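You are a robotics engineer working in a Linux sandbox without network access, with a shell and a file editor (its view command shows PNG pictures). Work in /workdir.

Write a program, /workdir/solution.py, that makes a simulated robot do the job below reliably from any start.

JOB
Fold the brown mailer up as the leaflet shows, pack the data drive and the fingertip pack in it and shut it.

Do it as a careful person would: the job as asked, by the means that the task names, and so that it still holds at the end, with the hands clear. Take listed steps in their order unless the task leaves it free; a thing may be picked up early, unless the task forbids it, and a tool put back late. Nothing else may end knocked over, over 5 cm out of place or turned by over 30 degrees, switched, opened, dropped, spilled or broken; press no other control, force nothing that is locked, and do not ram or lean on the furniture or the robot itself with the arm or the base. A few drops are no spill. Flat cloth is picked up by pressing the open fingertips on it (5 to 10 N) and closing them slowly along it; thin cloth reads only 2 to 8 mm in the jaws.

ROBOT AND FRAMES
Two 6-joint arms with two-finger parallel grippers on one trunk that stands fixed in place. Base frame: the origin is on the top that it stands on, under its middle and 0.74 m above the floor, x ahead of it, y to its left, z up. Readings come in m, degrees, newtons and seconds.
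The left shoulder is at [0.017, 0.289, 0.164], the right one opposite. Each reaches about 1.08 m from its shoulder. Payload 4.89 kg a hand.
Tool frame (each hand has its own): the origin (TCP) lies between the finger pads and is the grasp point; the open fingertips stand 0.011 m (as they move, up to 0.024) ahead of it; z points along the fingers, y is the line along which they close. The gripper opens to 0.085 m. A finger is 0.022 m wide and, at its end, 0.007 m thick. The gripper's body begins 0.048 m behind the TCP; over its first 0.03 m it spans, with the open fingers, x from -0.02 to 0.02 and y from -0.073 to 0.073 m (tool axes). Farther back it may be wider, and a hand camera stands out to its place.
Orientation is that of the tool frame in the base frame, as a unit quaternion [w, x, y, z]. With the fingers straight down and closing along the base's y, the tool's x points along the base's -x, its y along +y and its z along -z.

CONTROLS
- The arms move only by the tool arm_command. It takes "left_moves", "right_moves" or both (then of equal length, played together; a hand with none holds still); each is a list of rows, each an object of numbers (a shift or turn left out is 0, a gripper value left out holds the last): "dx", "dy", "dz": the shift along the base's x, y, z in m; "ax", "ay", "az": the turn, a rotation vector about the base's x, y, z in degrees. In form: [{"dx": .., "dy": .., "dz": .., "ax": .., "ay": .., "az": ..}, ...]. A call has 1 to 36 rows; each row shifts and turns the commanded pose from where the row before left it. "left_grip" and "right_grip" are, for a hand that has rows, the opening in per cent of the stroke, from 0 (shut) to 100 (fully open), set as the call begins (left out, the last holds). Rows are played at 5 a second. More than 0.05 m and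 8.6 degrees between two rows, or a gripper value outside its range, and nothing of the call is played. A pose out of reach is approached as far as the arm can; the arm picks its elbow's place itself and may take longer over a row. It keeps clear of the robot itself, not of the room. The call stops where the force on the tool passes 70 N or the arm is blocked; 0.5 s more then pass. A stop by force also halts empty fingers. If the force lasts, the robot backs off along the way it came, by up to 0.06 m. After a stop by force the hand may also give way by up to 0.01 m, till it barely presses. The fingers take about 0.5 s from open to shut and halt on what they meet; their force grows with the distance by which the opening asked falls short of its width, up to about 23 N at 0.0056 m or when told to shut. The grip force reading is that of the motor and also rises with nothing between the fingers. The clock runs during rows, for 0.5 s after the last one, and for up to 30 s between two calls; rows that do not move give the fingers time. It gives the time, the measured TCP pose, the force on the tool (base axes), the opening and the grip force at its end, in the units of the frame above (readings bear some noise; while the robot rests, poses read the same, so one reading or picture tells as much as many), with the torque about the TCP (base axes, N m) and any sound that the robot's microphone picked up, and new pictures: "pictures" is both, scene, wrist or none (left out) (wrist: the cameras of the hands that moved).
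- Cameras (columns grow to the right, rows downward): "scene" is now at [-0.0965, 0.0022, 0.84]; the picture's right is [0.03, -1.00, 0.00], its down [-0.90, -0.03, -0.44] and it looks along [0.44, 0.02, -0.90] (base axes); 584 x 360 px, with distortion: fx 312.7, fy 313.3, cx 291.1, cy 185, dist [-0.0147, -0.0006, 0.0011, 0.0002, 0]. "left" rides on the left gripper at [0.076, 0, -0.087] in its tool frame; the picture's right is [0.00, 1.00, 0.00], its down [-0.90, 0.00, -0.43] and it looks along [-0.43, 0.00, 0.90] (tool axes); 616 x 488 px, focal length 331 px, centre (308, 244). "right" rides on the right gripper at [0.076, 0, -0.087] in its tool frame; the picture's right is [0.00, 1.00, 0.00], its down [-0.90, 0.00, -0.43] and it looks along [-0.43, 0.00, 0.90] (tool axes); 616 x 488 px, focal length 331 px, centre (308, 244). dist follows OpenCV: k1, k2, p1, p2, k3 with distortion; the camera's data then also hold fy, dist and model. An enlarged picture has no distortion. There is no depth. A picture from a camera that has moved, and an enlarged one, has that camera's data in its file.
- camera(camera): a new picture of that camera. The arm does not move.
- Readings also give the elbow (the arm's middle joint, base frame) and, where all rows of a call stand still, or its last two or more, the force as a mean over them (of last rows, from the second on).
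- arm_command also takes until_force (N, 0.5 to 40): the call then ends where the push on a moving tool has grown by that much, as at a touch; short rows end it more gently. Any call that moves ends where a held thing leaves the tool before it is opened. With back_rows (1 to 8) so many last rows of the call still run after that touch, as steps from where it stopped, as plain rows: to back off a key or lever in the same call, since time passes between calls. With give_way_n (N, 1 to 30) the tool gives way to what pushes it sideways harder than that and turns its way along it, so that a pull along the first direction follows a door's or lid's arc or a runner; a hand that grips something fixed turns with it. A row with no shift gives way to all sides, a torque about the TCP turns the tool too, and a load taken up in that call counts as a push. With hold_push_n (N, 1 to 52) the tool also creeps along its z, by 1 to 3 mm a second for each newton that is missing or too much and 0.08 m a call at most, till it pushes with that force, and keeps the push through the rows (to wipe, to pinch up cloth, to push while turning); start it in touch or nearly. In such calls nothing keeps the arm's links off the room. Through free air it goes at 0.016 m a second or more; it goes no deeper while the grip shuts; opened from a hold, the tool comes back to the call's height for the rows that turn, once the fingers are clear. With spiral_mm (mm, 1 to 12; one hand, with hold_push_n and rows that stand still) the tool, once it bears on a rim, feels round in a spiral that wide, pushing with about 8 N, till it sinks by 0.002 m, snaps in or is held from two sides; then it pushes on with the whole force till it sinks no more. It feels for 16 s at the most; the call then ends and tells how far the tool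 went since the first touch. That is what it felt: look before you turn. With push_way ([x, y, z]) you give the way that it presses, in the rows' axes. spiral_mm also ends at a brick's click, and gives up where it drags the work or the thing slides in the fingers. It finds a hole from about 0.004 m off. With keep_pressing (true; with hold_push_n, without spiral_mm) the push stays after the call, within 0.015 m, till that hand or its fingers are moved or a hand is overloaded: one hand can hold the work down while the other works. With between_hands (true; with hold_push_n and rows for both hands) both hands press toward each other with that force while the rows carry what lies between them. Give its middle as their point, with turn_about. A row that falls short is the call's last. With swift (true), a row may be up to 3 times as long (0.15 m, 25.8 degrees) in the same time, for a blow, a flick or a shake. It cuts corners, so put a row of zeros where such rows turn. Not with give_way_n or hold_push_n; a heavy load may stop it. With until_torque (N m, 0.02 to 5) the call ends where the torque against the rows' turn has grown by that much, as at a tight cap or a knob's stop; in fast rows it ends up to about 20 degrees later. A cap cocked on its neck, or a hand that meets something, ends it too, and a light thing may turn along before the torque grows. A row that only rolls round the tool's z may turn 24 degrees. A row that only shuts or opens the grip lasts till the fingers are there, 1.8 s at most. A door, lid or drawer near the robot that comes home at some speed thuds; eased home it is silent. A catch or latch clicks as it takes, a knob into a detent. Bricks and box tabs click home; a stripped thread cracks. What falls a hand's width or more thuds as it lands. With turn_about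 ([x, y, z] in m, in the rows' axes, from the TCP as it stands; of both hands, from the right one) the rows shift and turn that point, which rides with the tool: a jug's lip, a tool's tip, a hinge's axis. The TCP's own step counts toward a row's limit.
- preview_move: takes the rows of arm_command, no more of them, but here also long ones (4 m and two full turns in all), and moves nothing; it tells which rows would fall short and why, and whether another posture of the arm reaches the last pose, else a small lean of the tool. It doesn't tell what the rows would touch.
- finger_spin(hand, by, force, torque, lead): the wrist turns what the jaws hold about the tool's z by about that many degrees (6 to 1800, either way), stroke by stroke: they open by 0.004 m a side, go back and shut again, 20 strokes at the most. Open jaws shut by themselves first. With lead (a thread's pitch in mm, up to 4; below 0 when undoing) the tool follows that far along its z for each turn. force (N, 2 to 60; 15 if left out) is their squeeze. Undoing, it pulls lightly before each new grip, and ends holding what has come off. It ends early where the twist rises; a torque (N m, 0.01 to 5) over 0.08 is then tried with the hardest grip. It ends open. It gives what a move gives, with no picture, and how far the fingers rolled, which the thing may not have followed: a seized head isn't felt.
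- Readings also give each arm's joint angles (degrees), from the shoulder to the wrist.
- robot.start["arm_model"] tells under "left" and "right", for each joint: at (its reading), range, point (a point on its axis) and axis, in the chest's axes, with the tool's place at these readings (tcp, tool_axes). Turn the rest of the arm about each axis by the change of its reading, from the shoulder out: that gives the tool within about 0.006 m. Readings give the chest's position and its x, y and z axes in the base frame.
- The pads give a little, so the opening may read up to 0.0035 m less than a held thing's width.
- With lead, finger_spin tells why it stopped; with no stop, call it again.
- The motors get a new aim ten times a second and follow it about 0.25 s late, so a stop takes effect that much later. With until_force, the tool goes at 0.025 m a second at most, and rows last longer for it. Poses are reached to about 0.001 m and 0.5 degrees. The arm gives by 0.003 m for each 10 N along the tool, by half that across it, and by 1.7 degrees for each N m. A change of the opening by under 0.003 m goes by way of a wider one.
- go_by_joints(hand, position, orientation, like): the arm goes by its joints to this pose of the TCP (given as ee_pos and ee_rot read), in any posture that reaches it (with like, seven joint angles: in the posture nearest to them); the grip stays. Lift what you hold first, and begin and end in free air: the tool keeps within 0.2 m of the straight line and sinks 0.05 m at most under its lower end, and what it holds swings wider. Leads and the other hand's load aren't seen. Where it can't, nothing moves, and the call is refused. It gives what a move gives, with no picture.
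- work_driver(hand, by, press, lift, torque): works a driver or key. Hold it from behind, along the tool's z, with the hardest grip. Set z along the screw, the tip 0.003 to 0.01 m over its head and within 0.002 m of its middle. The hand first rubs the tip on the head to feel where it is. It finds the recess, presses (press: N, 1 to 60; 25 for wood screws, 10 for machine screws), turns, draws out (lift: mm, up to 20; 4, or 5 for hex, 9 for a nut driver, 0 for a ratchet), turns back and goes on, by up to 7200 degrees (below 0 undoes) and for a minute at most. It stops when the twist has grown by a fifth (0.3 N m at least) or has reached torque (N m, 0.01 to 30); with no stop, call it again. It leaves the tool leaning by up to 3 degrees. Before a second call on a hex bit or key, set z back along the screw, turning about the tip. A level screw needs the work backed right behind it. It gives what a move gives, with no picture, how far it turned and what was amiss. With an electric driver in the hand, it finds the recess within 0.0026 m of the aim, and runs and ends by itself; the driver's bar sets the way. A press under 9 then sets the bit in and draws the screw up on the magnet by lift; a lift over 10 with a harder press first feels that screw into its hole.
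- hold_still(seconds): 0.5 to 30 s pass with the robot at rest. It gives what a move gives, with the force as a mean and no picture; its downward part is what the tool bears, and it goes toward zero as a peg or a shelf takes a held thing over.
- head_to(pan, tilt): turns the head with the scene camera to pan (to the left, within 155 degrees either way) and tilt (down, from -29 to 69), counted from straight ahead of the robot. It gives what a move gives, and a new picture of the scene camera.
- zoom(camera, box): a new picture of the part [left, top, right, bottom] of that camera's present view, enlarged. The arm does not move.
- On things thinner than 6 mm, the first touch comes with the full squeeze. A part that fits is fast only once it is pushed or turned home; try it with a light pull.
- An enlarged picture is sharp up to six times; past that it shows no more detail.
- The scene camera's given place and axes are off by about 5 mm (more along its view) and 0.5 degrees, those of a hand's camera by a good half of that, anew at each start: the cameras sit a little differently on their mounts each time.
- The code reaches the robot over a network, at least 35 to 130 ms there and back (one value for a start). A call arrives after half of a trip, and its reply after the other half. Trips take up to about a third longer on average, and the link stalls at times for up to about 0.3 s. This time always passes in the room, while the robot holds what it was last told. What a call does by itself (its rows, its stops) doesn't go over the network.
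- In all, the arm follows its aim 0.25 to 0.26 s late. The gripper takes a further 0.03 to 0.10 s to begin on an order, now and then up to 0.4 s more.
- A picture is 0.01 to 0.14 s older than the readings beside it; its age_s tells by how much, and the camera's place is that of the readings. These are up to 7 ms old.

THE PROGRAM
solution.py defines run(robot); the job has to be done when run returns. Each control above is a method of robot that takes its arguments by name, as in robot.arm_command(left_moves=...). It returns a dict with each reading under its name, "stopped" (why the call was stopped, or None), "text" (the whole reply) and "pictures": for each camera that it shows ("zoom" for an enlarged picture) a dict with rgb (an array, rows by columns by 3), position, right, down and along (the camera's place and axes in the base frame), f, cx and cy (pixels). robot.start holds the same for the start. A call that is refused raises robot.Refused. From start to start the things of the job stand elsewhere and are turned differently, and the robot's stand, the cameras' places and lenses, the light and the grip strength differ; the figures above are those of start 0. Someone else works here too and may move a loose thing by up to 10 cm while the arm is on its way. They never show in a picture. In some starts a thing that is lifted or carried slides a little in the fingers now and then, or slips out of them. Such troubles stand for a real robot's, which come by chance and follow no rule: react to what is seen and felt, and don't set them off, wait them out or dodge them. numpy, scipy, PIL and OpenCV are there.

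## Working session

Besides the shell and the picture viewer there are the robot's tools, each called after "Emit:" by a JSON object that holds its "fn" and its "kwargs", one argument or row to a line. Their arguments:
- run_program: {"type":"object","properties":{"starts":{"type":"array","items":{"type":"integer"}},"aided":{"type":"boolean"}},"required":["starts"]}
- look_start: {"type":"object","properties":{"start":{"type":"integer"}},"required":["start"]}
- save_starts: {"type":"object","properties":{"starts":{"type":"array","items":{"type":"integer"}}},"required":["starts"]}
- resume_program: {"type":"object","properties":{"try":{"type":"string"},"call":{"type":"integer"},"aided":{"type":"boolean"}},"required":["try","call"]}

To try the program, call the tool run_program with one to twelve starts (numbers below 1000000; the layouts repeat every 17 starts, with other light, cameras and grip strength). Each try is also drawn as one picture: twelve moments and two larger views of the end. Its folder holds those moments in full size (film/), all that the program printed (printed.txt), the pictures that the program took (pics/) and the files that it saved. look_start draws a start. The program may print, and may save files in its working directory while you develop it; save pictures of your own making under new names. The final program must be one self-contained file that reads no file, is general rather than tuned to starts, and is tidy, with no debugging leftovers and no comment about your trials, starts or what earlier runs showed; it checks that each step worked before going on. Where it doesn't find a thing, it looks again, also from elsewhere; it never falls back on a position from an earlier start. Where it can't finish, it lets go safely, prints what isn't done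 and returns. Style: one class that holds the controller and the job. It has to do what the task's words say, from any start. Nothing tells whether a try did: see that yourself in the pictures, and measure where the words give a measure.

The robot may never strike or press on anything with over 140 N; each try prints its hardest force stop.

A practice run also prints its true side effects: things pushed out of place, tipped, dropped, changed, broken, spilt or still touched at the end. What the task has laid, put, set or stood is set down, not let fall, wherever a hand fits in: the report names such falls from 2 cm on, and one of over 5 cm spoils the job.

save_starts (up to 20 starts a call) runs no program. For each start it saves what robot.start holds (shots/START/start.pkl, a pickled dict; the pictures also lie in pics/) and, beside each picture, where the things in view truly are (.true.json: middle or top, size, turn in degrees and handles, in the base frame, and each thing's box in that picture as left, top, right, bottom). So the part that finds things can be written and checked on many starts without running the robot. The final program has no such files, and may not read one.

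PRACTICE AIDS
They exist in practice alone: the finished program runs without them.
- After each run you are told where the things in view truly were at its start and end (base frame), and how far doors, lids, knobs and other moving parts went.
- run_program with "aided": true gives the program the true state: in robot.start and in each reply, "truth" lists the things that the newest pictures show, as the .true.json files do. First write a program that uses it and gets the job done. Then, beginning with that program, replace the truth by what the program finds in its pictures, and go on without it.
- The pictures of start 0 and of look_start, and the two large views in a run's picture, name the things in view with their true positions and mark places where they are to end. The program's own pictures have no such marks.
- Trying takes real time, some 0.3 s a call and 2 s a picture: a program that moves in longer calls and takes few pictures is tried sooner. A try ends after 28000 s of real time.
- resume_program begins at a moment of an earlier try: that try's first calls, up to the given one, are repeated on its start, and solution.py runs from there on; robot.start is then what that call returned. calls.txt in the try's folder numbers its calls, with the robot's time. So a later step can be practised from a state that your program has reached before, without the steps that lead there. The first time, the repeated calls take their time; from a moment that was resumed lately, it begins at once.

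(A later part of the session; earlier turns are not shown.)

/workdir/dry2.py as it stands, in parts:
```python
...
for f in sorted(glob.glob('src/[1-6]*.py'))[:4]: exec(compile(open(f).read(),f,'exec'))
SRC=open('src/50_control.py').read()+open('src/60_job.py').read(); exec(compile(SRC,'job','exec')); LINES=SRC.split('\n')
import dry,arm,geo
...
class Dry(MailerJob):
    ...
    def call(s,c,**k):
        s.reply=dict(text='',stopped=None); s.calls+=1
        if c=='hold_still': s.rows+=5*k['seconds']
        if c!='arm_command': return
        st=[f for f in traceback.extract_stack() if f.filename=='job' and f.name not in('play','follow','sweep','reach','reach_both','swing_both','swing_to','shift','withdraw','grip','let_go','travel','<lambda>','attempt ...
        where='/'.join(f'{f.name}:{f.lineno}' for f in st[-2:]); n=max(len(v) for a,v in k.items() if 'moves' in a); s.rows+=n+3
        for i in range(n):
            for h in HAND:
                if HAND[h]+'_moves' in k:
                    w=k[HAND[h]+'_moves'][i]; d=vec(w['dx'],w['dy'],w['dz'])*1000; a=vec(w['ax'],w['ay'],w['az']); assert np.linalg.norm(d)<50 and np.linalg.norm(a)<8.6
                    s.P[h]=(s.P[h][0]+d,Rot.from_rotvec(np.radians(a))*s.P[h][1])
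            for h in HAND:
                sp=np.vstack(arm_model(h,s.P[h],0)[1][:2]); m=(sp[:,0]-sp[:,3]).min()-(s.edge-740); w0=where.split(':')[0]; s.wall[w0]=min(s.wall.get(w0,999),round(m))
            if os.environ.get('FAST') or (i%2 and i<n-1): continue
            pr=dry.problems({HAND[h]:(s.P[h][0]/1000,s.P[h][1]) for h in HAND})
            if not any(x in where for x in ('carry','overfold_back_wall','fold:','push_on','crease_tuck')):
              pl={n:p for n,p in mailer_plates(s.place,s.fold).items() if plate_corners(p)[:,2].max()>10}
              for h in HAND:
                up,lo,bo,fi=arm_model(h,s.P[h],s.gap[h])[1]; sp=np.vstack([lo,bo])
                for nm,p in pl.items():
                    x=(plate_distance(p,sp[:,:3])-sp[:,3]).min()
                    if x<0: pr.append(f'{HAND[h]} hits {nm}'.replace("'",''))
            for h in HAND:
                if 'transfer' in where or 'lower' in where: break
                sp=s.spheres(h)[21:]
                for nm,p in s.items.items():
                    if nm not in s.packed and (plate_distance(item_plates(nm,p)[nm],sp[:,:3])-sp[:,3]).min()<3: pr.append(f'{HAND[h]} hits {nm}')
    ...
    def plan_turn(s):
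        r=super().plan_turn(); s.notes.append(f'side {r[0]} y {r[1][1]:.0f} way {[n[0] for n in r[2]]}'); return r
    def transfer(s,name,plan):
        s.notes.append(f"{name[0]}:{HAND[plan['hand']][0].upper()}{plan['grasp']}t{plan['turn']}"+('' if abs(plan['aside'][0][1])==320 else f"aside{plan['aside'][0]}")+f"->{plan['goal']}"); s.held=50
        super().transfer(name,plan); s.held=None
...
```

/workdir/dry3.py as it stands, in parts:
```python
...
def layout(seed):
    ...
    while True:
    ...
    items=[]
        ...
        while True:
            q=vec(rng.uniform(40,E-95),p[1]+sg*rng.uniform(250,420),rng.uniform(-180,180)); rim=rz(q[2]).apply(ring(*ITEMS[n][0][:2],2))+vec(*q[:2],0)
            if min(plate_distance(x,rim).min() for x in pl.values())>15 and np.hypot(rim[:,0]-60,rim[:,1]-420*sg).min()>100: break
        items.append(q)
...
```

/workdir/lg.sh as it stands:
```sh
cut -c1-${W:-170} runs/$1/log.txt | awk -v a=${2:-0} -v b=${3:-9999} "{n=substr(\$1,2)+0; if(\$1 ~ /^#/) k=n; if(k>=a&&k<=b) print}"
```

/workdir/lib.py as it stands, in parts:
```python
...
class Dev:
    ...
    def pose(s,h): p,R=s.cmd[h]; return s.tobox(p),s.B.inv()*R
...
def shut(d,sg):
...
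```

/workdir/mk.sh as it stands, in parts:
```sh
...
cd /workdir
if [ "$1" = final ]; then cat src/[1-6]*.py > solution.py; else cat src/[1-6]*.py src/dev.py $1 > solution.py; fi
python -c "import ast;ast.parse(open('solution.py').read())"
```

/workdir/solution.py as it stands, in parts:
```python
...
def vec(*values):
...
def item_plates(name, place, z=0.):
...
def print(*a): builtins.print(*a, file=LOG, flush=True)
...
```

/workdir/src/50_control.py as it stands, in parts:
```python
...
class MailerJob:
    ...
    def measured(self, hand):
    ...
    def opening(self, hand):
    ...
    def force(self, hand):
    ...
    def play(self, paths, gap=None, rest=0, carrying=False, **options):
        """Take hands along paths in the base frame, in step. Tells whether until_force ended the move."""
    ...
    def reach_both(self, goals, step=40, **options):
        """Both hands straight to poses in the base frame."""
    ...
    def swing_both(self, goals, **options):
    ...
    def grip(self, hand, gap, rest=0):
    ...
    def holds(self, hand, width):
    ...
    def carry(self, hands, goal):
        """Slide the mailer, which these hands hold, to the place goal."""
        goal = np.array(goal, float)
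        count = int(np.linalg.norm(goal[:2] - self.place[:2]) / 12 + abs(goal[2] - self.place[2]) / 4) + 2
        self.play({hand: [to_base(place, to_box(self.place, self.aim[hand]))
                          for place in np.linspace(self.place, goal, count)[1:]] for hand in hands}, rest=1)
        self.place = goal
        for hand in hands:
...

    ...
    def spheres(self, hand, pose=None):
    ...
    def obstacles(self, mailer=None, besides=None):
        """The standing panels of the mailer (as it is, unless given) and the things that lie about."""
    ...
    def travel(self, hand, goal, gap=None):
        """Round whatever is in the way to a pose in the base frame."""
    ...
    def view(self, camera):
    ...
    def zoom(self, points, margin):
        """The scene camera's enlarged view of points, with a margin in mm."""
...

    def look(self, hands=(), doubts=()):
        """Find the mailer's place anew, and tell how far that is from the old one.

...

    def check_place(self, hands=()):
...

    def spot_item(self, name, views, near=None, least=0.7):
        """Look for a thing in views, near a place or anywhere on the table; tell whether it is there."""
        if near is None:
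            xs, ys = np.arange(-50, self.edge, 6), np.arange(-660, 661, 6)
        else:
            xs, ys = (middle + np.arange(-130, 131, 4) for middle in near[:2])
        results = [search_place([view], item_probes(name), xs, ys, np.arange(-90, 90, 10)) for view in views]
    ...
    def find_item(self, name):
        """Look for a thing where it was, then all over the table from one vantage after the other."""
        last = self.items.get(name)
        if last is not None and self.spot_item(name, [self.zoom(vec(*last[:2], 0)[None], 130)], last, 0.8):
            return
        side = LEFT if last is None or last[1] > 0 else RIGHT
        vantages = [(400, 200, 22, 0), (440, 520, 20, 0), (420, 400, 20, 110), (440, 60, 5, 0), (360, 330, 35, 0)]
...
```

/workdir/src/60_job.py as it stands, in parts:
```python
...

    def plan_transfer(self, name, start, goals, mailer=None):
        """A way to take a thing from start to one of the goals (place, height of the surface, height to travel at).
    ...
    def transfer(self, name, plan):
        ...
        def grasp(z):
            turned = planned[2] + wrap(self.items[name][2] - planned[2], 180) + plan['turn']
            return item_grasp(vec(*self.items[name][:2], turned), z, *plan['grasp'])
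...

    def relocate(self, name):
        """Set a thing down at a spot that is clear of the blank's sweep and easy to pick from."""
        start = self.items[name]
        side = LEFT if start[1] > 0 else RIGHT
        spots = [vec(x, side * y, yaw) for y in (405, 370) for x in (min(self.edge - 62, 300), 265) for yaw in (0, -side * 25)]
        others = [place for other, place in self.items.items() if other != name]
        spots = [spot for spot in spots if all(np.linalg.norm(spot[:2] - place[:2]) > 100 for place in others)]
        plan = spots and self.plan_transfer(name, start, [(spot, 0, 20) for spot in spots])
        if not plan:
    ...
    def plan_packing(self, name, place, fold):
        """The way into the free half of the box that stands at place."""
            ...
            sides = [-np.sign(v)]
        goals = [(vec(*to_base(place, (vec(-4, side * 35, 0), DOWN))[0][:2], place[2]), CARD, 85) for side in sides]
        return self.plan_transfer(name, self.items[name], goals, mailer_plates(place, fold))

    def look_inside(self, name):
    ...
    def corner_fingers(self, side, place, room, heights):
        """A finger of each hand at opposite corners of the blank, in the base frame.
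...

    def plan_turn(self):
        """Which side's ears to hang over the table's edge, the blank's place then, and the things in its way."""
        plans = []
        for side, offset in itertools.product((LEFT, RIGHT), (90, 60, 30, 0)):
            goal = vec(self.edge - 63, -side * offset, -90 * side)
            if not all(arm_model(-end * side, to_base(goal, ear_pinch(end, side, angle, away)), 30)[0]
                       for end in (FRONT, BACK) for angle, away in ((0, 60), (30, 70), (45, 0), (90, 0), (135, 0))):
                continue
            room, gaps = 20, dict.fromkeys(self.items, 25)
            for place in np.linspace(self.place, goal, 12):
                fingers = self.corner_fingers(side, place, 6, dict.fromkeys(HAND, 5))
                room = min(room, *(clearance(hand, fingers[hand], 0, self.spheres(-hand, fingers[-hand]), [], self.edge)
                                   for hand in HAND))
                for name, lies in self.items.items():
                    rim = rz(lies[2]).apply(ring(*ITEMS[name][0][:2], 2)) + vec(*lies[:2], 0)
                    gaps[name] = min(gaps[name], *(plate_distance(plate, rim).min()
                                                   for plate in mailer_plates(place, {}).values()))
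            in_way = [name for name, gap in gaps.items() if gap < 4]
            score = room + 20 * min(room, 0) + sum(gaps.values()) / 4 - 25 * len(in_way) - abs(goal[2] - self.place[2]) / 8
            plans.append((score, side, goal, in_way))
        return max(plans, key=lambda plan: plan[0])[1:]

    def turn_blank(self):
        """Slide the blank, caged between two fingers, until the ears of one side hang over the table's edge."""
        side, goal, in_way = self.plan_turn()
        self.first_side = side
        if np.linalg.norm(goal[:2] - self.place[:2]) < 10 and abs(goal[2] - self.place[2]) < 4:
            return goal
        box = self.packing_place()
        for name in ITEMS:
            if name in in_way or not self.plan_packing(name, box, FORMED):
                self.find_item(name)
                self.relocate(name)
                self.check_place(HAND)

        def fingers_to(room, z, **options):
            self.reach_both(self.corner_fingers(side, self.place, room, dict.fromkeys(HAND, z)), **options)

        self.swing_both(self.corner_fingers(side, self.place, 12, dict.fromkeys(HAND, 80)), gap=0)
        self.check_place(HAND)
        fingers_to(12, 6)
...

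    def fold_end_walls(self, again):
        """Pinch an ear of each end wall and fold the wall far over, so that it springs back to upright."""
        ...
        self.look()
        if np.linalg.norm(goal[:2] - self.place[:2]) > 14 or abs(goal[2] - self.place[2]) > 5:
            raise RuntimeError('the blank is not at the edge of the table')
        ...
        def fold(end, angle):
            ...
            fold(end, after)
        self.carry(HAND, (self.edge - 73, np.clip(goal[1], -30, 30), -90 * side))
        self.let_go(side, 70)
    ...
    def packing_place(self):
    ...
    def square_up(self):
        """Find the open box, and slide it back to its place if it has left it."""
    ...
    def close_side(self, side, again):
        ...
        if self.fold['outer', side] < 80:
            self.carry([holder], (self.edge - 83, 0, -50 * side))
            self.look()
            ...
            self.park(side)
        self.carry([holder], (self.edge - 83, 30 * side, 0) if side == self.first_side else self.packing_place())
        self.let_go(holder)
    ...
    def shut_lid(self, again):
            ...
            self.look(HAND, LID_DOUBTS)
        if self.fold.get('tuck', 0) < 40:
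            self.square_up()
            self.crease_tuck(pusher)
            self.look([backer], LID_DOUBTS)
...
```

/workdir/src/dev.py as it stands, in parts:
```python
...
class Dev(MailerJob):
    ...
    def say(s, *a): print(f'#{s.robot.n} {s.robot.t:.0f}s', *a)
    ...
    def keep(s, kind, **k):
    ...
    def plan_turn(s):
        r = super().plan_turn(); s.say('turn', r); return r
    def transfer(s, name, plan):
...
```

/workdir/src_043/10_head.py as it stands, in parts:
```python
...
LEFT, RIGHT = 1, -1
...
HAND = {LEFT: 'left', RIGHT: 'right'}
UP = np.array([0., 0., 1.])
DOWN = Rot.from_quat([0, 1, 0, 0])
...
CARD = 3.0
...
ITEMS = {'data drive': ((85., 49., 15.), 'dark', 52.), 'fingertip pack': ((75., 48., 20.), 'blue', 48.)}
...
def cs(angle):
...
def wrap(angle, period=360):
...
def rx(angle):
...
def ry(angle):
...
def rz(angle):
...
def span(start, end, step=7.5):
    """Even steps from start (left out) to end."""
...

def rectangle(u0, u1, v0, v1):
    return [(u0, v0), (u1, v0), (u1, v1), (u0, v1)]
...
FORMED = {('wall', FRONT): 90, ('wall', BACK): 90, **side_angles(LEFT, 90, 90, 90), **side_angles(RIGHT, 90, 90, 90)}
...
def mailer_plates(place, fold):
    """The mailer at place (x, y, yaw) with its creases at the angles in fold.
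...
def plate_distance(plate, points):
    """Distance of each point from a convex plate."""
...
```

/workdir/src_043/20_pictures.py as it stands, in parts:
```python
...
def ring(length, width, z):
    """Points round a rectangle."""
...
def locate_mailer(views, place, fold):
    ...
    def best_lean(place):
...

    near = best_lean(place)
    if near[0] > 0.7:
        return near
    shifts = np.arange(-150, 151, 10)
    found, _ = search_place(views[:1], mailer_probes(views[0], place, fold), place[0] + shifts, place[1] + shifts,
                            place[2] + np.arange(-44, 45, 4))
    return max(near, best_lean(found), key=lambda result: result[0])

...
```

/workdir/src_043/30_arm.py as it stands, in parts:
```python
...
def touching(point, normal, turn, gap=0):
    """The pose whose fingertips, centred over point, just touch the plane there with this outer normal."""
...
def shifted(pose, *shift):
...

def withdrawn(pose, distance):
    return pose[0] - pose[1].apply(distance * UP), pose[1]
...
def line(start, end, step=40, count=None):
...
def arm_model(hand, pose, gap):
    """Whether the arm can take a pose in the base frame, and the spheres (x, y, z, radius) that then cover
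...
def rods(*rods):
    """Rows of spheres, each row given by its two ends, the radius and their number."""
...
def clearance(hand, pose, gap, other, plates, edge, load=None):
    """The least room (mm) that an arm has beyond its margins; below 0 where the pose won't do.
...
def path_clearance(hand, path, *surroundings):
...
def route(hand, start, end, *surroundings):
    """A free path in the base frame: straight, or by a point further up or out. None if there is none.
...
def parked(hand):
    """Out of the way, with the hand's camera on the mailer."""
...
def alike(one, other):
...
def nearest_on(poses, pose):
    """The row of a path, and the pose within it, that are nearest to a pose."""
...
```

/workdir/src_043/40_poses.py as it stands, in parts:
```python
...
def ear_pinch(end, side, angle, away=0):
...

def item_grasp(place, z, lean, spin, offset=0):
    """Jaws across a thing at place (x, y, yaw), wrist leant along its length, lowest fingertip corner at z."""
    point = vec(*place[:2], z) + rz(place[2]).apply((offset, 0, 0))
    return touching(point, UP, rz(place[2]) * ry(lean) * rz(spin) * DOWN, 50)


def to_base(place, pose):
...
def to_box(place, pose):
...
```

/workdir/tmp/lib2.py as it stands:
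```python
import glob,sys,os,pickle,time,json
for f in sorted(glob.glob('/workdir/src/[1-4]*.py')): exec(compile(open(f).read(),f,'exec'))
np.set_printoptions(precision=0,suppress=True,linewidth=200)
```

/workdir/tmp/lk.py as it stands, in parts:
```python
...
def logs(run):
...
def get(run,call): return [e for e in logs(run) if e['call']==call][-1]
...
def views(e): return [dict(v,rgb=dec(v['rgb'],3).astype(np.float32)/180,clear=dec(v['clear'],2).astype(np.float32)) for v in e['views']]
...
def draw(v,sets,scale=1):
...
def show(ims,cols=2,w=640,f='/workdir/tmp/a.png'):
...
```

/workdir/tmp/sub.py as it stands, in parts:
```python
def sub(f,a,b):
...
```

```bash
cd /workdir; python sm.py 044 | grep -v -E "transfer (data|fing)|tuck_in:.*left the tool| I " | cut -c1-200; cat tmp/r_a.txt tmp/r_b.txt | grep -c " ok "; cat tmp/r_a.txt tmp/r_b.txt | grep -v " ok " | sed -E 's/ +/ /g; s/\. / /g; s/\.\]/]/g' | cut -c1-520
```

```text
== 044_start50
#35 68s L fold_end_walls:1295 [322 28 89] moved [-0 -0 -0] err [-0 -0 -0] q0.67 fe-4 be-4
While packing the fingertip pack: the fingertip pack caught on something on its way down
#228 537s L square_up:1337 [277 75 16] moved [-14 76 16] err [-0 0 1] q0.92
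#246 579s inside fing None (array([190., 279., 10]), -52.0, 0)
The mailer is folded, packed and shut.
#356 798s end cpu 75
== 044_start51
#191 426s f transfer:1124 r[-4 2 33] g0
While packing the data drive: the data drive is not in the jaws
#204 455s inside data None (array([332., -388., 8]), 83.0, 0)
#317 689s f push_on:1517 stopped in row 9 (right hand): the held thing left the tool
#325 701s f shut_lid:1495 stopped in row 3 (right hand): the held thing left the tool
The mailer is folded, packed and shut.
#335 723s end cpu 67
== 044_start52
#221 485s f transfer:1124 stopped in row 1 (right hand): the force on the tool passed its limit at 70 N (the readings are from after the stop)
While packing the data drive: stopped in row 1 (right hand): the force on the tool passed its limit at 70 N (the readings are from after the stop); the commanded pose is now t
#232 510s inside data None (array([291., -282., 8]), 77.0, 0)
#343 728s f push_on:1517 stopped in row 3 (right hand): the held thing left the tool
The mailer is folded, packed and shut.
#362 764s end cpu 73
== 044_start55
The mailer is folded, packed and shut.
#343 736s end cpu 62
== 044_start56
#80 195s L close_side:1420 [306 0 50] moved [1 1 0] err [-0 1 0] q0.82 fe-87 be-85 BW75 BW->73
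The mailer is folded, packed and shut.
#310 684s end cpu 64
== 044_start60
#54 101s L fold_end_walls:1276 [331 -70 58] moved [-45 -70 -32] err [1 -1 -0] q0.97
While folding the front and back walls: the blank is not at the edge of the table
The mailer is folded, packed and shut.
#355 775s end cpu 70
== 044_start62
#327 722s f shut_lid:1495 stopped in row 3 (right hand): the held thing left the tool
The mailer is folded, packed and shut.
#337 745s end cpu 72
== 044_start63
#247 533s f transfer:1128 heard: thud | stopped in row 10 (right hand): the held thing left the tool
While packing the data drive: stopped in row 10 (right hand): the held thing left the tool; the commanded pose is now the measured one
#259 560s inside data None (array([299., -383., 8]), 35.0, 0)
The mailer is folded, packed and shut.
#393 835s end cpu 74
51
3 BAD 388 [251 33 5] [ 64 -290 -8] [114 284 170] side 1 y -90 way []; side 1 y -90 way []; MOVED to [306 115 -7] in fold_end_walls; side 1 y -90 way ['f'] cpu 77 Not done: folding the front and back walls, closing the first side wall, closing the second side wall, packing the data drive, packing the fingertip pack, folding the left wing, folding the right wing, shutting the lid While folding the front and back walls: no hand can take the data drive where it lies 
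6 BAD 388 [ 246 -180 -8] [ 290 -538 63] [ 123 186 -136] side -1 y 0 way []; d:R(25, 180, 0)t180->[289 -35 0]; f:L(25, 180, 0)t0->[300 405 0]; f:L(25, 180, 0)t0->[289 35 0]; MOVED to [336 13 10] in fold_wing cpu 62 {'fold_end_walls:517/turn_blank:492': ["right own ('sh', 'knuck')"], 'turn_blank:494/fingers_to:490': ['right elbow', "right own ('sh', 'knuck')"], 'turn_blank:495/fingers_to:490': ['right elbow', "right own ('base', 'w1')", "right own ('sh', 'knuck')"], 'turn_blank:496/fingers_to:490': ['right elbow'], '
17 BAD 438 [305 -43 -8] [ 225 -418 -174] [ 117 310 -150] side 1 y -30 way []; side 1 y -30 way []; side 1 y -30 way [] cpu 12 Not done: folding the front and back walls, closing the first side wall, closing the second side wall, packing the data drive, packing the fingertip pack, folding the left wing, folding the right wing, shutting the lid While folding the front and back walls: no hand can take the fingertip pack where it lies 
34 BAD 438 [269 180 9] [ 187 -204 137] [313 519 167] MOVED to [309 262 24] in fold_end_walls; side 1 y -30 way ['f']; f:L(25, 180, 0)t180->[300 405 0]; d:L(35, 180, -8)t180aside[ 600 -200 400]->[339 -35 0]; f:L(25, 180, 0)t0->[339 35 0] cpu 182 {'fold_end_walls:517/turn_blank:492': ["left own ('sh', 'knuck')"], 'turn_blank:494/fingers_to:490': ['left elbow', "left own ('sh', 'knuck')"], 'turn_blank:495/fingers_to:490': ['left elbow', "left own ('base', 'w1')"], 'turn_blank:496/fingers_to:490': ['left elbow', "left 
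37 BAD 438 [ 280 -105 12] [ 297 -474 -92] [ 79 265 -111] side -1 y 30 way []; d:R(25, 180, 0)t0->[339 -35 0]; f:L(30, 180, 0)t0->[339 35 0]; MOVED to [327 78 -13] in tuck_in cpu 33 Not done: shutting the lid While shutting the lid: the left arm finds no free way 
45 BAD 438 [287 11 19] [ 195 -372 107] [220 330 62] side -1 y 30 way []; side -1 y 30 way []; side -1 y 30 way [] cpu 7 Not done: folding the front and back walls, closing the first side wall, closing the second side wall, packing the data drive, packing the fingertip pack, folding the left wing, folding the right wing, shutting the lid While folding the front and back walls: no hand can take the data drive where it lies 
48 BAD 438 [283 15 12] [ 238 -381 32] [ 200 397 -104] side -1 y 30 way []; side -1 y 30 way []; side -1 y 30 way [] cpu 8 Not done: folding the front and back walls, closing the first side wall, closing the second side wall, packing the data drive, packing the fingertip pack, folding the left wing, folding the right wing, shutting the lid While folding the front and back walls: no hand can take the fingertip pack where it lies 
58 BAD 388 [ 219 -169 -17] [ 278 -569 -18] [ 92 171 -177] side -1 y 0 way []; d:R(25, 180, 0)t0->[289 -35 0]; MOVED to [278 -33 -10] in square_up; f:L(25, 0, 0)t180->[289 35 0] cpu 29 {'fold_end_walls:517/turn_blank:492': ["right own ('sh', 'knuck')"], 'turn_blank:494/fingers_to:490': ['right elbow', "right own ('sh', 'cam')", "right own ('sh', 'knuck')"], 'turn_blank:495/fingers_to:490': ['right elbow', "right own ('sh', 'cam')"], 'turn_blank:496/fingers_to:490': ['right elbow', "right own ('sh', 'cam')"], 'fold_e
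59 BAD 388 [222 154 -7] [ 87 -124 -178] [ 168 540 -143] side 1 y -90 way ['d']; d:R(25, 180, 0)t0->[ 300 -405 25]; d:R(25, 180, 0)t0->[289 -35 0]; f:L(25, 180, 0)t180->[289 35 0]; MOVED to [295 38 -5] in fold_wing cpu 28 {'fold_end_walls:517/turn_blank:492': ["left own ('sh', 'knuck')"], 'turn_blank:494/fingers_to:490': ['left elbow', "left own ('sh', 'knuck')"], 'turn_blank:495/fingers_to:490': ['left elbow', "left own ('base', 'w1')"], 'turn_blank:496/fingers_to:490': ['left elbow'], 'fold_end_walls:517/turn_blan
```

```bash
cd /workdir && sed -n 1118,1128p runs/044_start52/solution.py; ./lg.sh 044_start52 205 250 | sed -E 's/ +/ /g'; ./lg.sh 044_start51 184 205 | sed -E 's/ +/ /g';  ./lg.sh 044_start63 238 262 | sed -E 's/ +/ /g'; python - <<'EOF'
exec(open('tmp/lk.py').read().split("if __name__")[0])
ims=[]
for e in logs('044_start52'):
    if e['kind']=='item' and 210<e['call']<245:
        t=e['all'][e['name']]; p=vec(t['centre'][0]*1000,t['centre'][1]*1000,t['yaw'])
        ims+=[draw(v,[(item_plates(e['name'],p),(0,255,0))]) for v in views(e)]; print(e['call'],len(ims))
show(ims[:6],3,520)
EOF
```

```text
        if not there or np.linalg.norm(moved[:2]) > 20 or abs(wrap(moved[2], 180)) > 12:
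            raise RuntimeError(f'the {name} is not where it was')
        self.play({hand: [grasp(z) for z in (72, 50, 30)]}, gap=80)
        self.play({hand: line(self.aim[hand], grasp(2), 5)}, until_force=8)
        pick = self.aim[hand]
        lift = [shifted(pick, 0, 0, z) for z in span(0, plan['height'], 15)]
        self.grip(hand, 0, rest=1)
        try:
            for path in (lift, plan['carry']):
                check_hold()
                self.play({hand: path}, carrying=True)
#213 468s L square_up:1337 [346. 2. -0.] moved [ 2. 2. -0.] err [ 1. -0. -0.] q0.93 I-84/92
#213 468s transfer data -1 (25, 180, 0) 0 [342. -33. -0.]
#218 480s I transfer:1116 data True true [ 294. -283. 77.] err [-1. 4. 0.] tilt 0 z 0.008
#221 485s f transfer:1124 stopped in row 1 (right hand): the force on the tool passed its limit at 70 N (the readings are from after the stop)
While packing the data drive: stopped in row 1 (right hand): the force on the tool passed its limit at 70 N (the readings are from after the stop); the commanded pose is 
#228 497s L square_up:1337 [346. 2. -0.] moved [-0. -0. 0.] err [ 1. -0. -0.] q0.93 
#232 510s inside data None (array([ 291., -282., 8.]), 77.0, 0)
#233 510s I find_item:1041 data True true [ 291. -282. 77.] err [-0. -2. -0.] tilt 0 z 0.008
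#233 510s transfer data -1 (25, 0, 0) 0 [342. -33. -0.]
#237 515s I transfer:1116 data True true [ 291. -282. 77.] err [ 1. -1. -0.] tilt 0 z 0.008
#243 530s f lower:1110 stopped in row 9 (right hand): touch
#249 541s inside data [ -1. -35.] (array([342., -32., 11.]), 0.0, 0)
#188 420s I transfer:1116 data True true [ 298. -397. 86.] err [ 2. 3. -0.] tilt 0 z 0.008
#190 424s f transfer:1121 stopped in row 6 (right hand): touch
#191 426s f transfer:1124 r[-4. 2. 33.] g0 
While packing the data drive: the data drive is not in the jaws
#200 442s L square_up:1337 [343. 2. -0.] moved [-0. -0. 0.] err [ 0. 1. -0.] q0.95 
#204 455s inside data None (array([ 332., -388., 8.]), 83.0, 0)
#205 455s I find_item:1041 data True true [ 332. -388. 83.] err [ 1. -0. -0.] tilt 0 z 0.008
#205 455s transfer data -1 (25, 180, 0) 0 [339. -33. -0.]
#242 524s I transfer:1116 data True true [ 300. -406. 25.] err [ 1. -1. -0.] tilt 0 z 0.008
#247 533s f transfer:1128 heard: thud | stopped in row 10 (right hand): the held thing left the tool
While packing the data drive: stopped in row 10 (right hand): the held thing left the tool; the commanded pose is now the measured one
#255 546s L square_up:1337 [342. -1. -0.] moved [ 0. -0. -0.] err [-0. 0. -0.] q0.93 
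#259 560s inside data None (array([ 299., -383., 8.]), 35.0, 0)
#260 560s I find_item:1041 data False true [ 299. -383. 35.] err [ 2. -24. -10.] tilt 0 z 0.008
218 2
233 3
237 5
```

View /workdir/tmp/a.png

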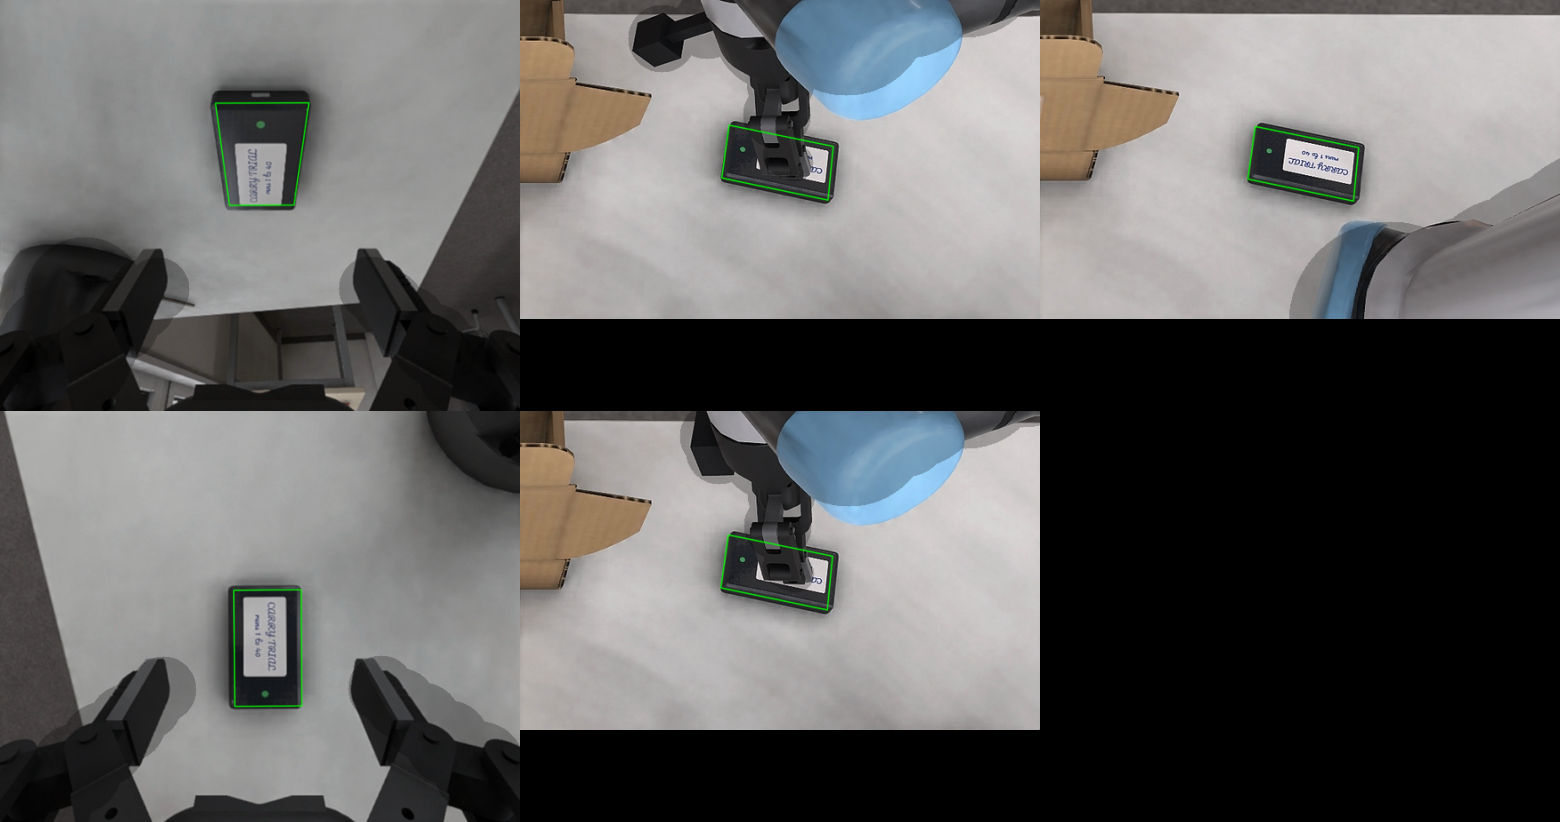

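```bash
cd /workdir && ./lg.sh 044_start60 30 80 | sed -E 's/ +/ /g'; cat > tmp/pk.py <<'EOF'
exec(open('tmp/lib2.py').read())
edge=438
asides=lambda hand:[(vec(x,-hand*y,z),parked(-hand)[1]) for x,y,z in ((430,320,260),(600,200,400))]
OT={h:[np.vstack(arm_model(-h,p,85)[1]) for p in asides(h)] for h in HAND}
def ok(start,leans,twists,offs,tilts):
    for hand in (1,-1):
      for tilt,twist,off,lean,spin,flip in itertools.product(tilts,twists,offs,leans,(180,0),(0,180)):
        yaw=start[2]+flip+twist; pt=vec(*start[:2],2)+rz(start[2]+flip).apply((off,0,0))
        pick=touching(pt,UP,rz(yaw)*rx(tilt)*ry(lean)*rz(spin)*DOWN,50)
        if not arm_model(hand,pick,80)[0]: continue
        for o in OT[hand]:
            if path_clearance(hand,[shifted(pick,0,0,z) for z in (85,40,0)],80,o,[],edge)>=0: return 'Ll'[hand<0]
    return '.'
def drag(start):
    for hand in (1,-1):
      for lean,head,spin in itertools.product((20,35,50),range(0,360,30),(0,90,180,270)):
        p=touching(vec(*start[:2],15),UP,rz(head)*ry(lean)*rz(spin)*DOWN)
        if arm_model(hand,p,0)[0] and any(path_clearance(hand,[shifted(p,0,0,z) for z in (50,0)],0,o,[],edge)>=0 for o in OT[hand]): return 'Ll'[hand<0]
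    return '.'
for d in map(int,sys.argv[1:]):
  for b in (30,0,-25,-50,-75,-100):
    P=vec(60,420)+d*np.array(cs(b)); row=[''.join(ok(vec(*P,b+y),*o) for y in range(0,180,20)) for o in (((25,10,35,45,55),(0,12,-12,24,-24),(0,),(0,)),((25,35,45,55),(0,16,-16,32,-32),(0,20),(0,)))]
    print(d,b,P,*row,'drag',drag(P),flush=True)
EOF
(python tmp/pk.py 145 > tmp/p_a.txt &); python tmp/pk.py 165 > tmp/p_b.txt; sleep 20; cat tmp/p_a.txt tmp/p_b.txt
```

```text
#33 68s I find_item:1041 fing True true [ 300. 406. -180.] err [-1. -1. 0.] tilt 0 z 0.01
#36 68s L turn_blank:1241 [278. -26. -11.] moved [ 0. 0. -0.] err [ 0. -1. 0.] q0.96 
#40 73s L turn_blank:1247 [278. -25. -11.] moved [-0. 1. 0.] err [ 0. -0. 0.] q0.93 
#54 101s L fold_end_walls:1276 [331. -70. 58.] moved [-45. -70. -32.] err [ 1. -1. -0.] q0.97 
While folding the front and back walls: the blank is not at the edge of the table
#61 109s L fold_end_walls:1269 [331. -70. 58.] moved [-0. -0. 0.] err [ 1. -1. -0.] q0.91 
#61 109s turn (-1, array([376., 30., 90.]), [])
#65 118s L turn_blank:1247 [330. -69. 58.] moved [-1. 0. 0.] err [ 0. -0. 0.] q0.91 
#76 139s L fold_end_walls:1276 [378. 25. 90.] moved [ 2. -5. 0.] err [1. 0. 0.] q0.98 
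145 30 [186. 492.] LLLLlLLLL LLLLLLLLL drag L
145 0 [205. 420.] LLLLlLLLL LLLLLLLLL drag L
145 -25 [191. 359.] LLLL.LLLL LLLLLLLLL drag L
145 -50 [153. 309.] LLLLlLLLL LLLLLLLLL drag L
145 -75 [ 98. 280.] LLLL.LLLL LLLLLLLLL drag L
145 -100 [ 35. 277.] LLLL.LLLL LLLLLLLLL drag L
165 30 [203. 502.] LLLLLLLLL LLLLLLLLL drag L
165 0 [225. 420.] LLLLLLLLL LLLLLLLLL drag L
165 -25 [210. 350.] LLLLLLLLL LLLLLLLLL drag L
165 -50 [166. 294.] LLLLLLLLL LLLLLLLLL drag L
165 -75 [103. 261.] LLLLLLLLL LLLLLLLLL drag L
165 -100 [ 31. 258.] LLLLLLLLL LLLLLLLLL drag L
```

```bash
cd /workdir && python - <<'EOF'
exec(open('tmp/sub.py').read())
sub('40','''def item_grasp(place, z, lean, spin, offset=0):
    """Jaws across a thing at place (x, y, yaw), wrist leant along its length, lowest fingertip corner at z."""
    point = vec(*place[:2], z) + rz(place[2]).apply((offset, 0, 0))
    return touching(point, UP, rz(place[2]) * ry(lean) * rz(spin) * DOWN, 50)
''','''def item_grasp(place, z, lean, spin, offset, skew=0):
    """Jaws across a thing at place (x, y, yaw), wrist leant along its length, lowest fingertip corner at z."""
    point = vec(*place[:2], z) + rz(place[2]).apply((offset, 0, 0))
    return touching(point, UP, rz(place[2] + skew) * ry(lean) * rz(spin) * DOWN, 50)
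''')
s=open('src/60_job.py').read()
a=s.index('    def plan_transfer'); b=s.index('    def relocate')
s=s[:a]+'''    def grasps(self, start, into_box):
        """Ways to grasp a thing at start, the safest first, each with the room (mm) that the arm has to keep.

        The grasp leans along the thing's length, alike at both ends of the way so that the thing is set down flat.
        Only on the way to a spot on the table may the jaws come at it askew, and turn it as they shut.
        """
        if into_box:
            leans = (25, 0), (20, 0), (30, 0), (15, 0), (35, -8), (40, -16), (40, 0), (45, -24)
            rounds = (8, 0), (0, 0)
        else:
            leans = (25, 0), (10, 0), (35, 0), (45, 0), (55, 0), (35, 18), (48, 18)
            rounds = [*itertools.product((8, 0), (0, 12, -12, 24, -24)), (0, 32), (0, -32)]
        own = LEFT if start[1] > 0 else RIGHT
        for (room, skew), hand, (lean, offset), spin, flip in itertools.product(
                rounds, (own, -own), leans, (180, 0), (0, 180)):
            grasp = lean, spin, offset, skew
            pick = item_grasp(start + vec(0, 0, flip), 2, *grasp)
            if arm_model(hand, pick, 85)[0] and not any(alike(pick, tried) for tried in self.tried_grasps):
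                yield room, dict(hand=hand, flip=flip, grasp=grasp, pick=pick)

    def plan_transfer(self, name, goals, height, mailer=None):
        """A way to take a thing at this height to one of the places in goals: on the table, or in the given mailer."""
        start, width = self.items[name], ITEMS[name][2]
        surface = CARD if mailer else 0
        plates = self.obstacles(mailer, besides=name)
        body = rods(*[(vec(-35, y, 10), vec(35, y, 10), 12, 4) for y in (-16, 16)])
        for room, plan in self.grasps(start, into_box=bool(mailer)):
            hand, pick, grasp = plan['hand'], plan['pick'], plan['grasp'][:3]
            held = item_grasp(vec(0, 0, 0), 2, *grasp)
            load = np.c_[held[1].inv().apply(body[:, :3] - held[0]), body[:, 3]]
            for x, y, z in ((430, 320, 260), (540, 450, 330), (380, 600, 330), (600, 200, 400)):
                aside = vec(x, -hand * y, z), parked(-hand)[1]
                around = self.spheres(-hand, aside), plates, self.edge
                if (path_clearance(hand, column(pick, (85, 40, 0)), 85, *around) < room
                        or not route(hand, parked(hand), shifted(pick, 0, 0, 70), 85, *around)):
                    continue
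                for goal in goals:
                    put = item_grasp(goal, surface + 2, *grasp)
                    if path_clearance(hand, column(put, (85, 50, 25, 0)), width + 8, *around) < room / 2:
                        continue
                    carry = route(hand, shifted(pick, 0, 0, height), shifted(put, 0, 0, height - surface),
                                  width, *around, load)
                    if carry and all(pose[0][0] < max(self.edge - 15, pick[0][0]) for pose in carry):
                        return dict(plan, aside=aside, height=height, carry=carry, put=put, goal=goal)
        return None

    def close_on(self, name, plan):
        """Take a last look at a thing from just above it, feel the way down round it, and shut the jaws."""
        hand, planned = plan['hand'], self.items[name]

        def grasp(z):
            yaw = planned[2] + wrap(self.items[name][2] - planned[2], 180) + plan['flip']
            return item_grasp(vec(*self.items[name][:2], yaw), z, *plan['grasp'])

        self.tried_grasps.append(plan['pick'])
        self.travel(-hand, plan['aside'])
        self.travel(hand, grasp(72), gap=85)
        there = self.spot_item(name, [self.view(HAND[hand]), self.zoom_on(planned)], planned, 0.45)
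        moved = self.items[name] - planned
        if not there or np.linalg.norm(moved[:2]) > 20 or abs(wrap(moved[2], 180)) > 12:
            raise RuntimeError(f'the {name} is not where it was')
        self.play({hand: [grasp(z) for z in (72, 50, 25)]})
        if self.play({hand: line(self.aim[hand], grasp(2), 5)}, until_force=8):
            self.play({hand: column(self.aim[hand], (20, 40))})
            raise RuntimeError(f'a finger meets something on the way down to the {name}')
        for gap in (ITEMS[name][2] + 16, ITEMS[name][2] + 5):
            self.play({hand: column(grasp(2), (0, 0))}, gap)
        self.grip(hand, 0, rest=1)

    def transfer(self, name, plan):
        """Carry a thing along a plan. If the way is barred, it is taken back and set down where it lay."""
        hand, width = plan['hand'], ITEMS[name][2]

        def check_hold():
            if not self.holds(hand, width):
                raise RuntimeError(f'the {name} is not in the jaws')

        def lower(pose):
            self.play({hand: line(self.aim[hand], shifted(pose, 0, 0, -3), 10)}, until_force=5, carrying=True)
            return self.aim[hand][0][2] - pose[0][2]

        self.close_on(name, plan)
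        pick = self.aim[hand]
        lift = column(pick, span(0, plan['height'], 15))
        try:
            for path in (lift, plan['carry']):
                check_hold()
                self.play({hand: path}, carrying=True)
            check_hold()
            if lower(plan['put']) > 28:
                raise RuntimeError(f'the {name} caught on something on its way down')
            self.items[name] = plan['goal']
        except RuntimeError:
            if self.holds(hand, width):
                way = [pick, *lift, *plan['carry'], plan['put']]
                self.play({hand: way[nearest_on(way, self.aim[hand])[0]:0:-1] + lift[:1]}, carrying=True)
                lower(pick)
            raise
        finally:
            self.grip(hand, min(max(self.opening(hand), width) + 10, 85))
            rise = max(plan['height'] + 28 - self.aim[hand][0][2], 35)
            self.play({hand: column(self.aim[hand], span(0, rise, 15))})

'''+s[b:]
open('src/60_job.py','w').write(s)
sub('60','''        start = self.items[name]
        side = LEFT if start[1] > 0 else RIGHT
        spots = [vec(x, side * y, yaw) for y in (405, 370) for x in (min(self.edge - 62, 300), 265) for yaw in (0, -side * 25)]
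''','''        side = LEFT if self.items[name][1] > 0 else RIGHT
        spots = [vec(x, side * y, yaw)
                 for y in (405, 370) for x in (min(self.edge - 62, 300), 265) for yaw in (0, -side * 25)]
''')
sub('60',"self.plan_transfer(name, start, [(spot, 0, 20) for spot in spots])","self.plan_transfer(name, spots, 20)")
sub('60','''        goals = [(vec(*to_base(place, (vec(-4, side * 35, 0), DOWN))[0][:2], place[2]), CARD, 85) for side in sides]
        return self.plan_transfer(name, self.items[name], goals, mailer_plates(place, fold))
''','''        goals = [place + rz(place[2]).apply((-4, side * 35, 0)) for side in sides]
        return self.plan_transfer(name, goals, 85, mailer_plates(place, fold))
''')
sub('30','def withdrawn(pose, distance):','''def column(pose, heights):
    return [shifted(pose, 0, 0, height) for height in heights]


def withdrawn(pose, distance):''')
sub('50','''    def look(self, hands=(), doubts=()):''','''    def zoom_on(self, place):
        return self.zoom(vec(*place[:2], 0)[None], 130)

    def look(self, hands=(), doubts=()):''')
sub('50',"[self.zoom(vec(*last[:2], 0)[None], 130)]","[self.zoom_on(last)]")
# the turn by way of a slide
a=open('src/60_job.py').read(); i=a.index('    def plan_turn'); j=a.index('    def fold_end_walls')
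a=a[:i]+'''    def plan_turn(self):
        """Which side's ears to hang over the table's edge, the blank's places on its way there, and the things in the way.

        A blank that lies near a shoulder is slid toward the middle before it is turned.
        """
        plans = []
        for side, offset, slide in itertools.product((LEFT, RIGHT), (90, 60, 30, 0), (0, 0.6, 1)):
            goal = vec(self.edge - 63, -side * offset, -90 * side)
            if not all(arm_model(-end * side, to_base(goal, ear_pinch(end, side, angle, away)), 30)[0]
                       for end in (FRONT, BACK) for angle, away in ((0, 60), (30, 70), (45, 0), (90, 0), (135, 0))):
                continue
            between = self.place + slide * vec(self.edge - 110 - self.place[0], -self.place[1], 0)
            places = sliding(self.place, between) + sliding(between, goal)
            room, gaps = 20, dict.fromkeys(self.items, 25)
            for place in [self.place] + places[::-4]:
                fingers = self.corner_fingers(side, place, 6, dict.fromkeys(HAND, 5))
                for hand in HAND:
                    room = min(room, clearance(hand, fingers[hand], 0, self.spheres(-hand, fingers[-hand]), [], self.edge))
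                plates = mailer_plates(place, {}).values()
                for name, lies in self.items.items():
                    rim = rz(lies[2]).apply(ring(*ITEMS[name][0][:2], 2)) + vec(*lies[:2], 0)
                    gaps[name] = min(gaps[name], *(plate_distance(plate, rim).min() for plate in plates))
            in_way = [name for name, gap in gaps.items() if gap < 4]
            score = (room + 20 * min(room, 0) + sum(gaps.values()) / 4 - 25 * len(in_way) - 15 * slide
                     - abs(goal[2] - self.place[2]) / 8)
            plans.append((score, side, places, in_way))
        return max(plans, key=lambda plan: plan[0])[1:]

    def turn_blank(self):
        """Slide the blank, caged between two fingers, until the ears of one side hang over the table's edge."""
        side, places, in_way = self.plan_turn()
        self.first_side, goal = side, places[-1]
        if near(self.place, goal, 10, 4):
            return goal
        for name in ITEMS:
            if name in in_way or not self.plan_packing(name, self.packing_place(), FORMED):
                self.find_item(name)
                self.relocate(name)
                self.check_place(HAND)

        def fingers_to(room, z, **options):
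            self.reach_both(self.corner_fingers(side, self.place, room, dict.fromkeys(HAND, z)), **options)

        self.swing_both(self.corner_fingers(side, self.place, 12, dict.fromkeys(HAND, 80)), gap=0)
        self.check_place(HAND)
        fingers_to(12, 6)
        fingers_to(12, -2, step=3, rest=1)
        fingers_to(1.5, -0.3, step=3, rest=1)
        heights = dict.fromkeys(HAND, -0.3)
        for stretch in np.array_split(places, len(places) // 8 + 1):
            steps = [self.corner_fingers(side, place, 1.5, heights) for place in stretch]
            self.play({hand: [step[hand] for step in steps] for hand in HAND})
            self.place = stretch[-1]
            for hand in HAND:
                position, push = self.measured(hand)[0], self.force(hand)[2]
                if position[0] < self.edge:
                    above = position[2] - self.aim[hand][0][2] + heights[hand] + 0.3
                    change = max(push - 2, 0) / 2.7 if push > 1.5 else -above
                    heights[hand] = np.clip(heights[hand] + 0.7 * change, -2.5, 1.5)
        fingers_to(6, 4)
        fingers_to(10, 120)
        return goal

'''+a[j:]
open('src/60_job.py','w').write(a)
sub('60',"if np.linalg.norm(goal[:2] - self.place[:2]) > 14 or abs(goal[2] - self.place[2]) > 5:","if not near(self.place, goal, 14, 5):")
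sub('10','''def rectangle(''','''def near(place, other, distance, angle):
    return np.linalg.norm(place[:2] - other[:2]) < distance and abs(place[2] - other[2]) < angle


def sliding(place, goal, distance=7.5, angle=2.25):
    """Places (x, y, yaw) in small steps from place (left out) to goal."""
    count = np.ceil(np.linalg.norm(goal[:2] - place[:2]) / distance + abs(goal[2] - place[2]) / angle)
    return list(np.linspace(place, goal, int(count) + 1)[1:])


def rectangle(''')
sub('50','''        goal = np.array(goal, float)
        count = int(np.linalg.norm(goal[:2] - self.place[:2]) / 12 + abs(goal[2] - self.place[2]) / 4) + 2
        self.play({hand: [to_base(place, to_box(self.place, self.aim[hand]))
                          for place in np.linspace(self.place, goal, count)[1:]] for hand in hands}, rest=1)
''','''        places = [self.place] + sliding(self.place, goal, 12, 4)
        self.play({hand: [to_base(place, to_box(self.place, self.aim[hand])) for place in places] for hand in hands},
                  rest=1)
''')
sub('60',"self.carry(HAND, (self.edge","self.carry(HAND, vec(self.edge")
sub('60',"self.carry([holder], (self.edge - 83, 0,","self.carry([holder], vec(self.edge - 83, 0,")
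sub('60',"self.carry([holder], (self.edge - 83, 30","self.carry([holder], vec(self.edge - 83, 30")
sub('60','''        if self.fold.get('tuck', 0) < 40:
            self.square_up()
''','''        if self.fold['lid'] < 15:
            self.square_up()
        if self.fold.get('tuck', 0) < 40:
''')
sub('20',"""    near = best_lean(place)
    if near[0] > 0.7:
        return near
""","""    nearby = best_lean(place)
    if nearby[0] > 0.7:
        return nearby
""")
sub('20',"return max(near, best_lean","return max(nearby, best_lean")
s=open('src/50_control.py').read().replace('near=None','last=None').replace('if near is None','if last is None').replace('in near[:2]','in last[:2]').replace('near a place or anywhere','near its last place or anywhere'); open('src/50_control.py','w').write(s)
sub('src/dev.py',"r = super().plan_turn(); s.say('turn', r); return r","r = super().plan_turn(); s.say('turn', r[0], r[1][-1], len(r[1]), r[2]); return r")
sub('src/dev.py',"plan['turn']","plan['flip']")
sub('dry2.py',"t{plan['turn']}","t{plan['flip']}")
sub('dry2.py',"y {r[1][1]:.0f} way","y {r[1][-1][1]:.0f} n{len(r[1])}{\"\" if abs(r[1][1][2]-s.place[2])>1e-6 else \" slide\"} way")
sub('dry2.py',"if 'transfer' in where or","if 'transfer' in where or 'close_on' in where or")
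sub('dry3.py',"rim[:,1]-420*sg).min()>100: break","rim[:,1]-420*sg).min()>100 and np.hypot(q[0]-60,q[1]-420*sg)>138: break")
EOF
cat > tmp/show.sh <<'EOF'
cat "$@" | grep -c " ok "; cat "$@" | grep -v " ok " | sed -E 's/ +/ /g; s/\. / /g; s/\.\]/]/g; s/Not done: ([a-z ]*)[a-z, ]*/Not done: \1 /' | cut -c1-${W:-560}
EOF
(for s in 3 6 17 34; do python dry3.py $s $((s+1)); done > tmp/r_a.txt 2>&1 &); for s in 37 45 48 58 59; do python dry3.py $s $((s+1)); done > tmp/r_b.txt 2>&1; sleep 60; sh tmp/show.sh tmp/r_?.txt; grep " ok " tmp/r_?.txt
```

```text
5
6 BAD 388 [ 246 -180 -8] [ 290 -538 63] [ 123 186 -136] side -1 y 0 n70 way []; d:R(25, 180, 0, 0)t180->[289 -35 0]; f:L(25, 180, 0, 0)t0->[300 405 0]; f:L(25, 180, 0, 0)t0->[289 35 0]; MOVED to [336 13 10] in fold_wing cpu 58 {'fold_end_walls:542/turn_blank:518': ["right own ('sh', 'knuck')"], 'turn_blank:520/fingers_to:516': ['right elbow', "right own ('sh', 'knuck')"], 'turn_blank:521/fingers_to:516': ['right elbow', "right own ('base', 'w1')", "right own ('sh', 'knuck')"], 'turn_blank:522/fingers_to:516': ['right elbow'], 'fold_end_walls:542/turn_bla
58 BAD 388 [ 219 -169 -17] [ 278 -569 -18] [ 92 171 -177] side -1 y 0 n75 way []; d:R(25, 180, 0, 0)t0->[289 -35 0]; MOVED to [278 -33 -10] in square_up; f:L(25, 0, 0, 0)t180->[289 35 0] cpu 27 {'fold_end_walls:542/turn_blank:518': ["right own ('sh', 'knuck')"], 'turn_blank:520/fingers_to:516': ['right elbow', "right own ('sh', 'cam')", "right own ('sh', 'knuck')"], 'turn_blank:521/fingers_to:516': ['right elbow', "right own ('sh', 'cam')"], 'turn_blank:522/fingers_to:516': ['right elbow', "right own ('sh', 'cam')"], 'fold_end_walls:542/turn_blank:526': 
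59 BAD 388 [222 154 -7] [ 87 -124 -178] [ 168 540 -143] side 1 y -90 n73 way ['d']; d:R(25, 180, 0, 0)t0->[ 300 -405 25]; d:R(25, 180, 0, 0)t0->[289 -35 0]; f:L(25, 180, 0, 0)t180->[289 35 0]; MOVED to [295 38 -5] in fold_wing cpu 28 {'fold_end_walls:542/turn_blank:518': ["left own ('sh', 'knuck')"], 'turn_blank:520/fingers_to:516': ['left elbow', "left own ('sh', 'knuck')"], 'turn_blank:521/fingers_to:516': ['left elbow', "left own ('base', 'w1')"], 'turn_blank:522/fingers_to:516': ['left elbow'], 'fold_end_walls:542/turn_blank:526': ['left elbow']} 
tmp/r_a.txt:3 ok 388 [251.  33.   5.] [ 139. -304.  -25.] [114. 284. 170.]  cpu 38  
tmp/r_a.txt:17 ok 438 [305. -43.  -8.] [ 225. -418. -174.] [ 342.  348. -167.]  cpu 23  
tmp/r_b.txt:37 ok 438 [ 280. -105.   12.] [ 297. -474.  -92.] [  79.  265. -111.]  cpu 31  
tmp/r_b.txt:45 ok 438 [287.  11.  19.] [ 195. -372.  107.] [220. 330.  62.]  cpu 28  
tmp/r_b.txt:48 ok 438 [283.  15.  12.] [ 238. -381.   32.] [ 200.  397. -104.]  cpu 28  
```

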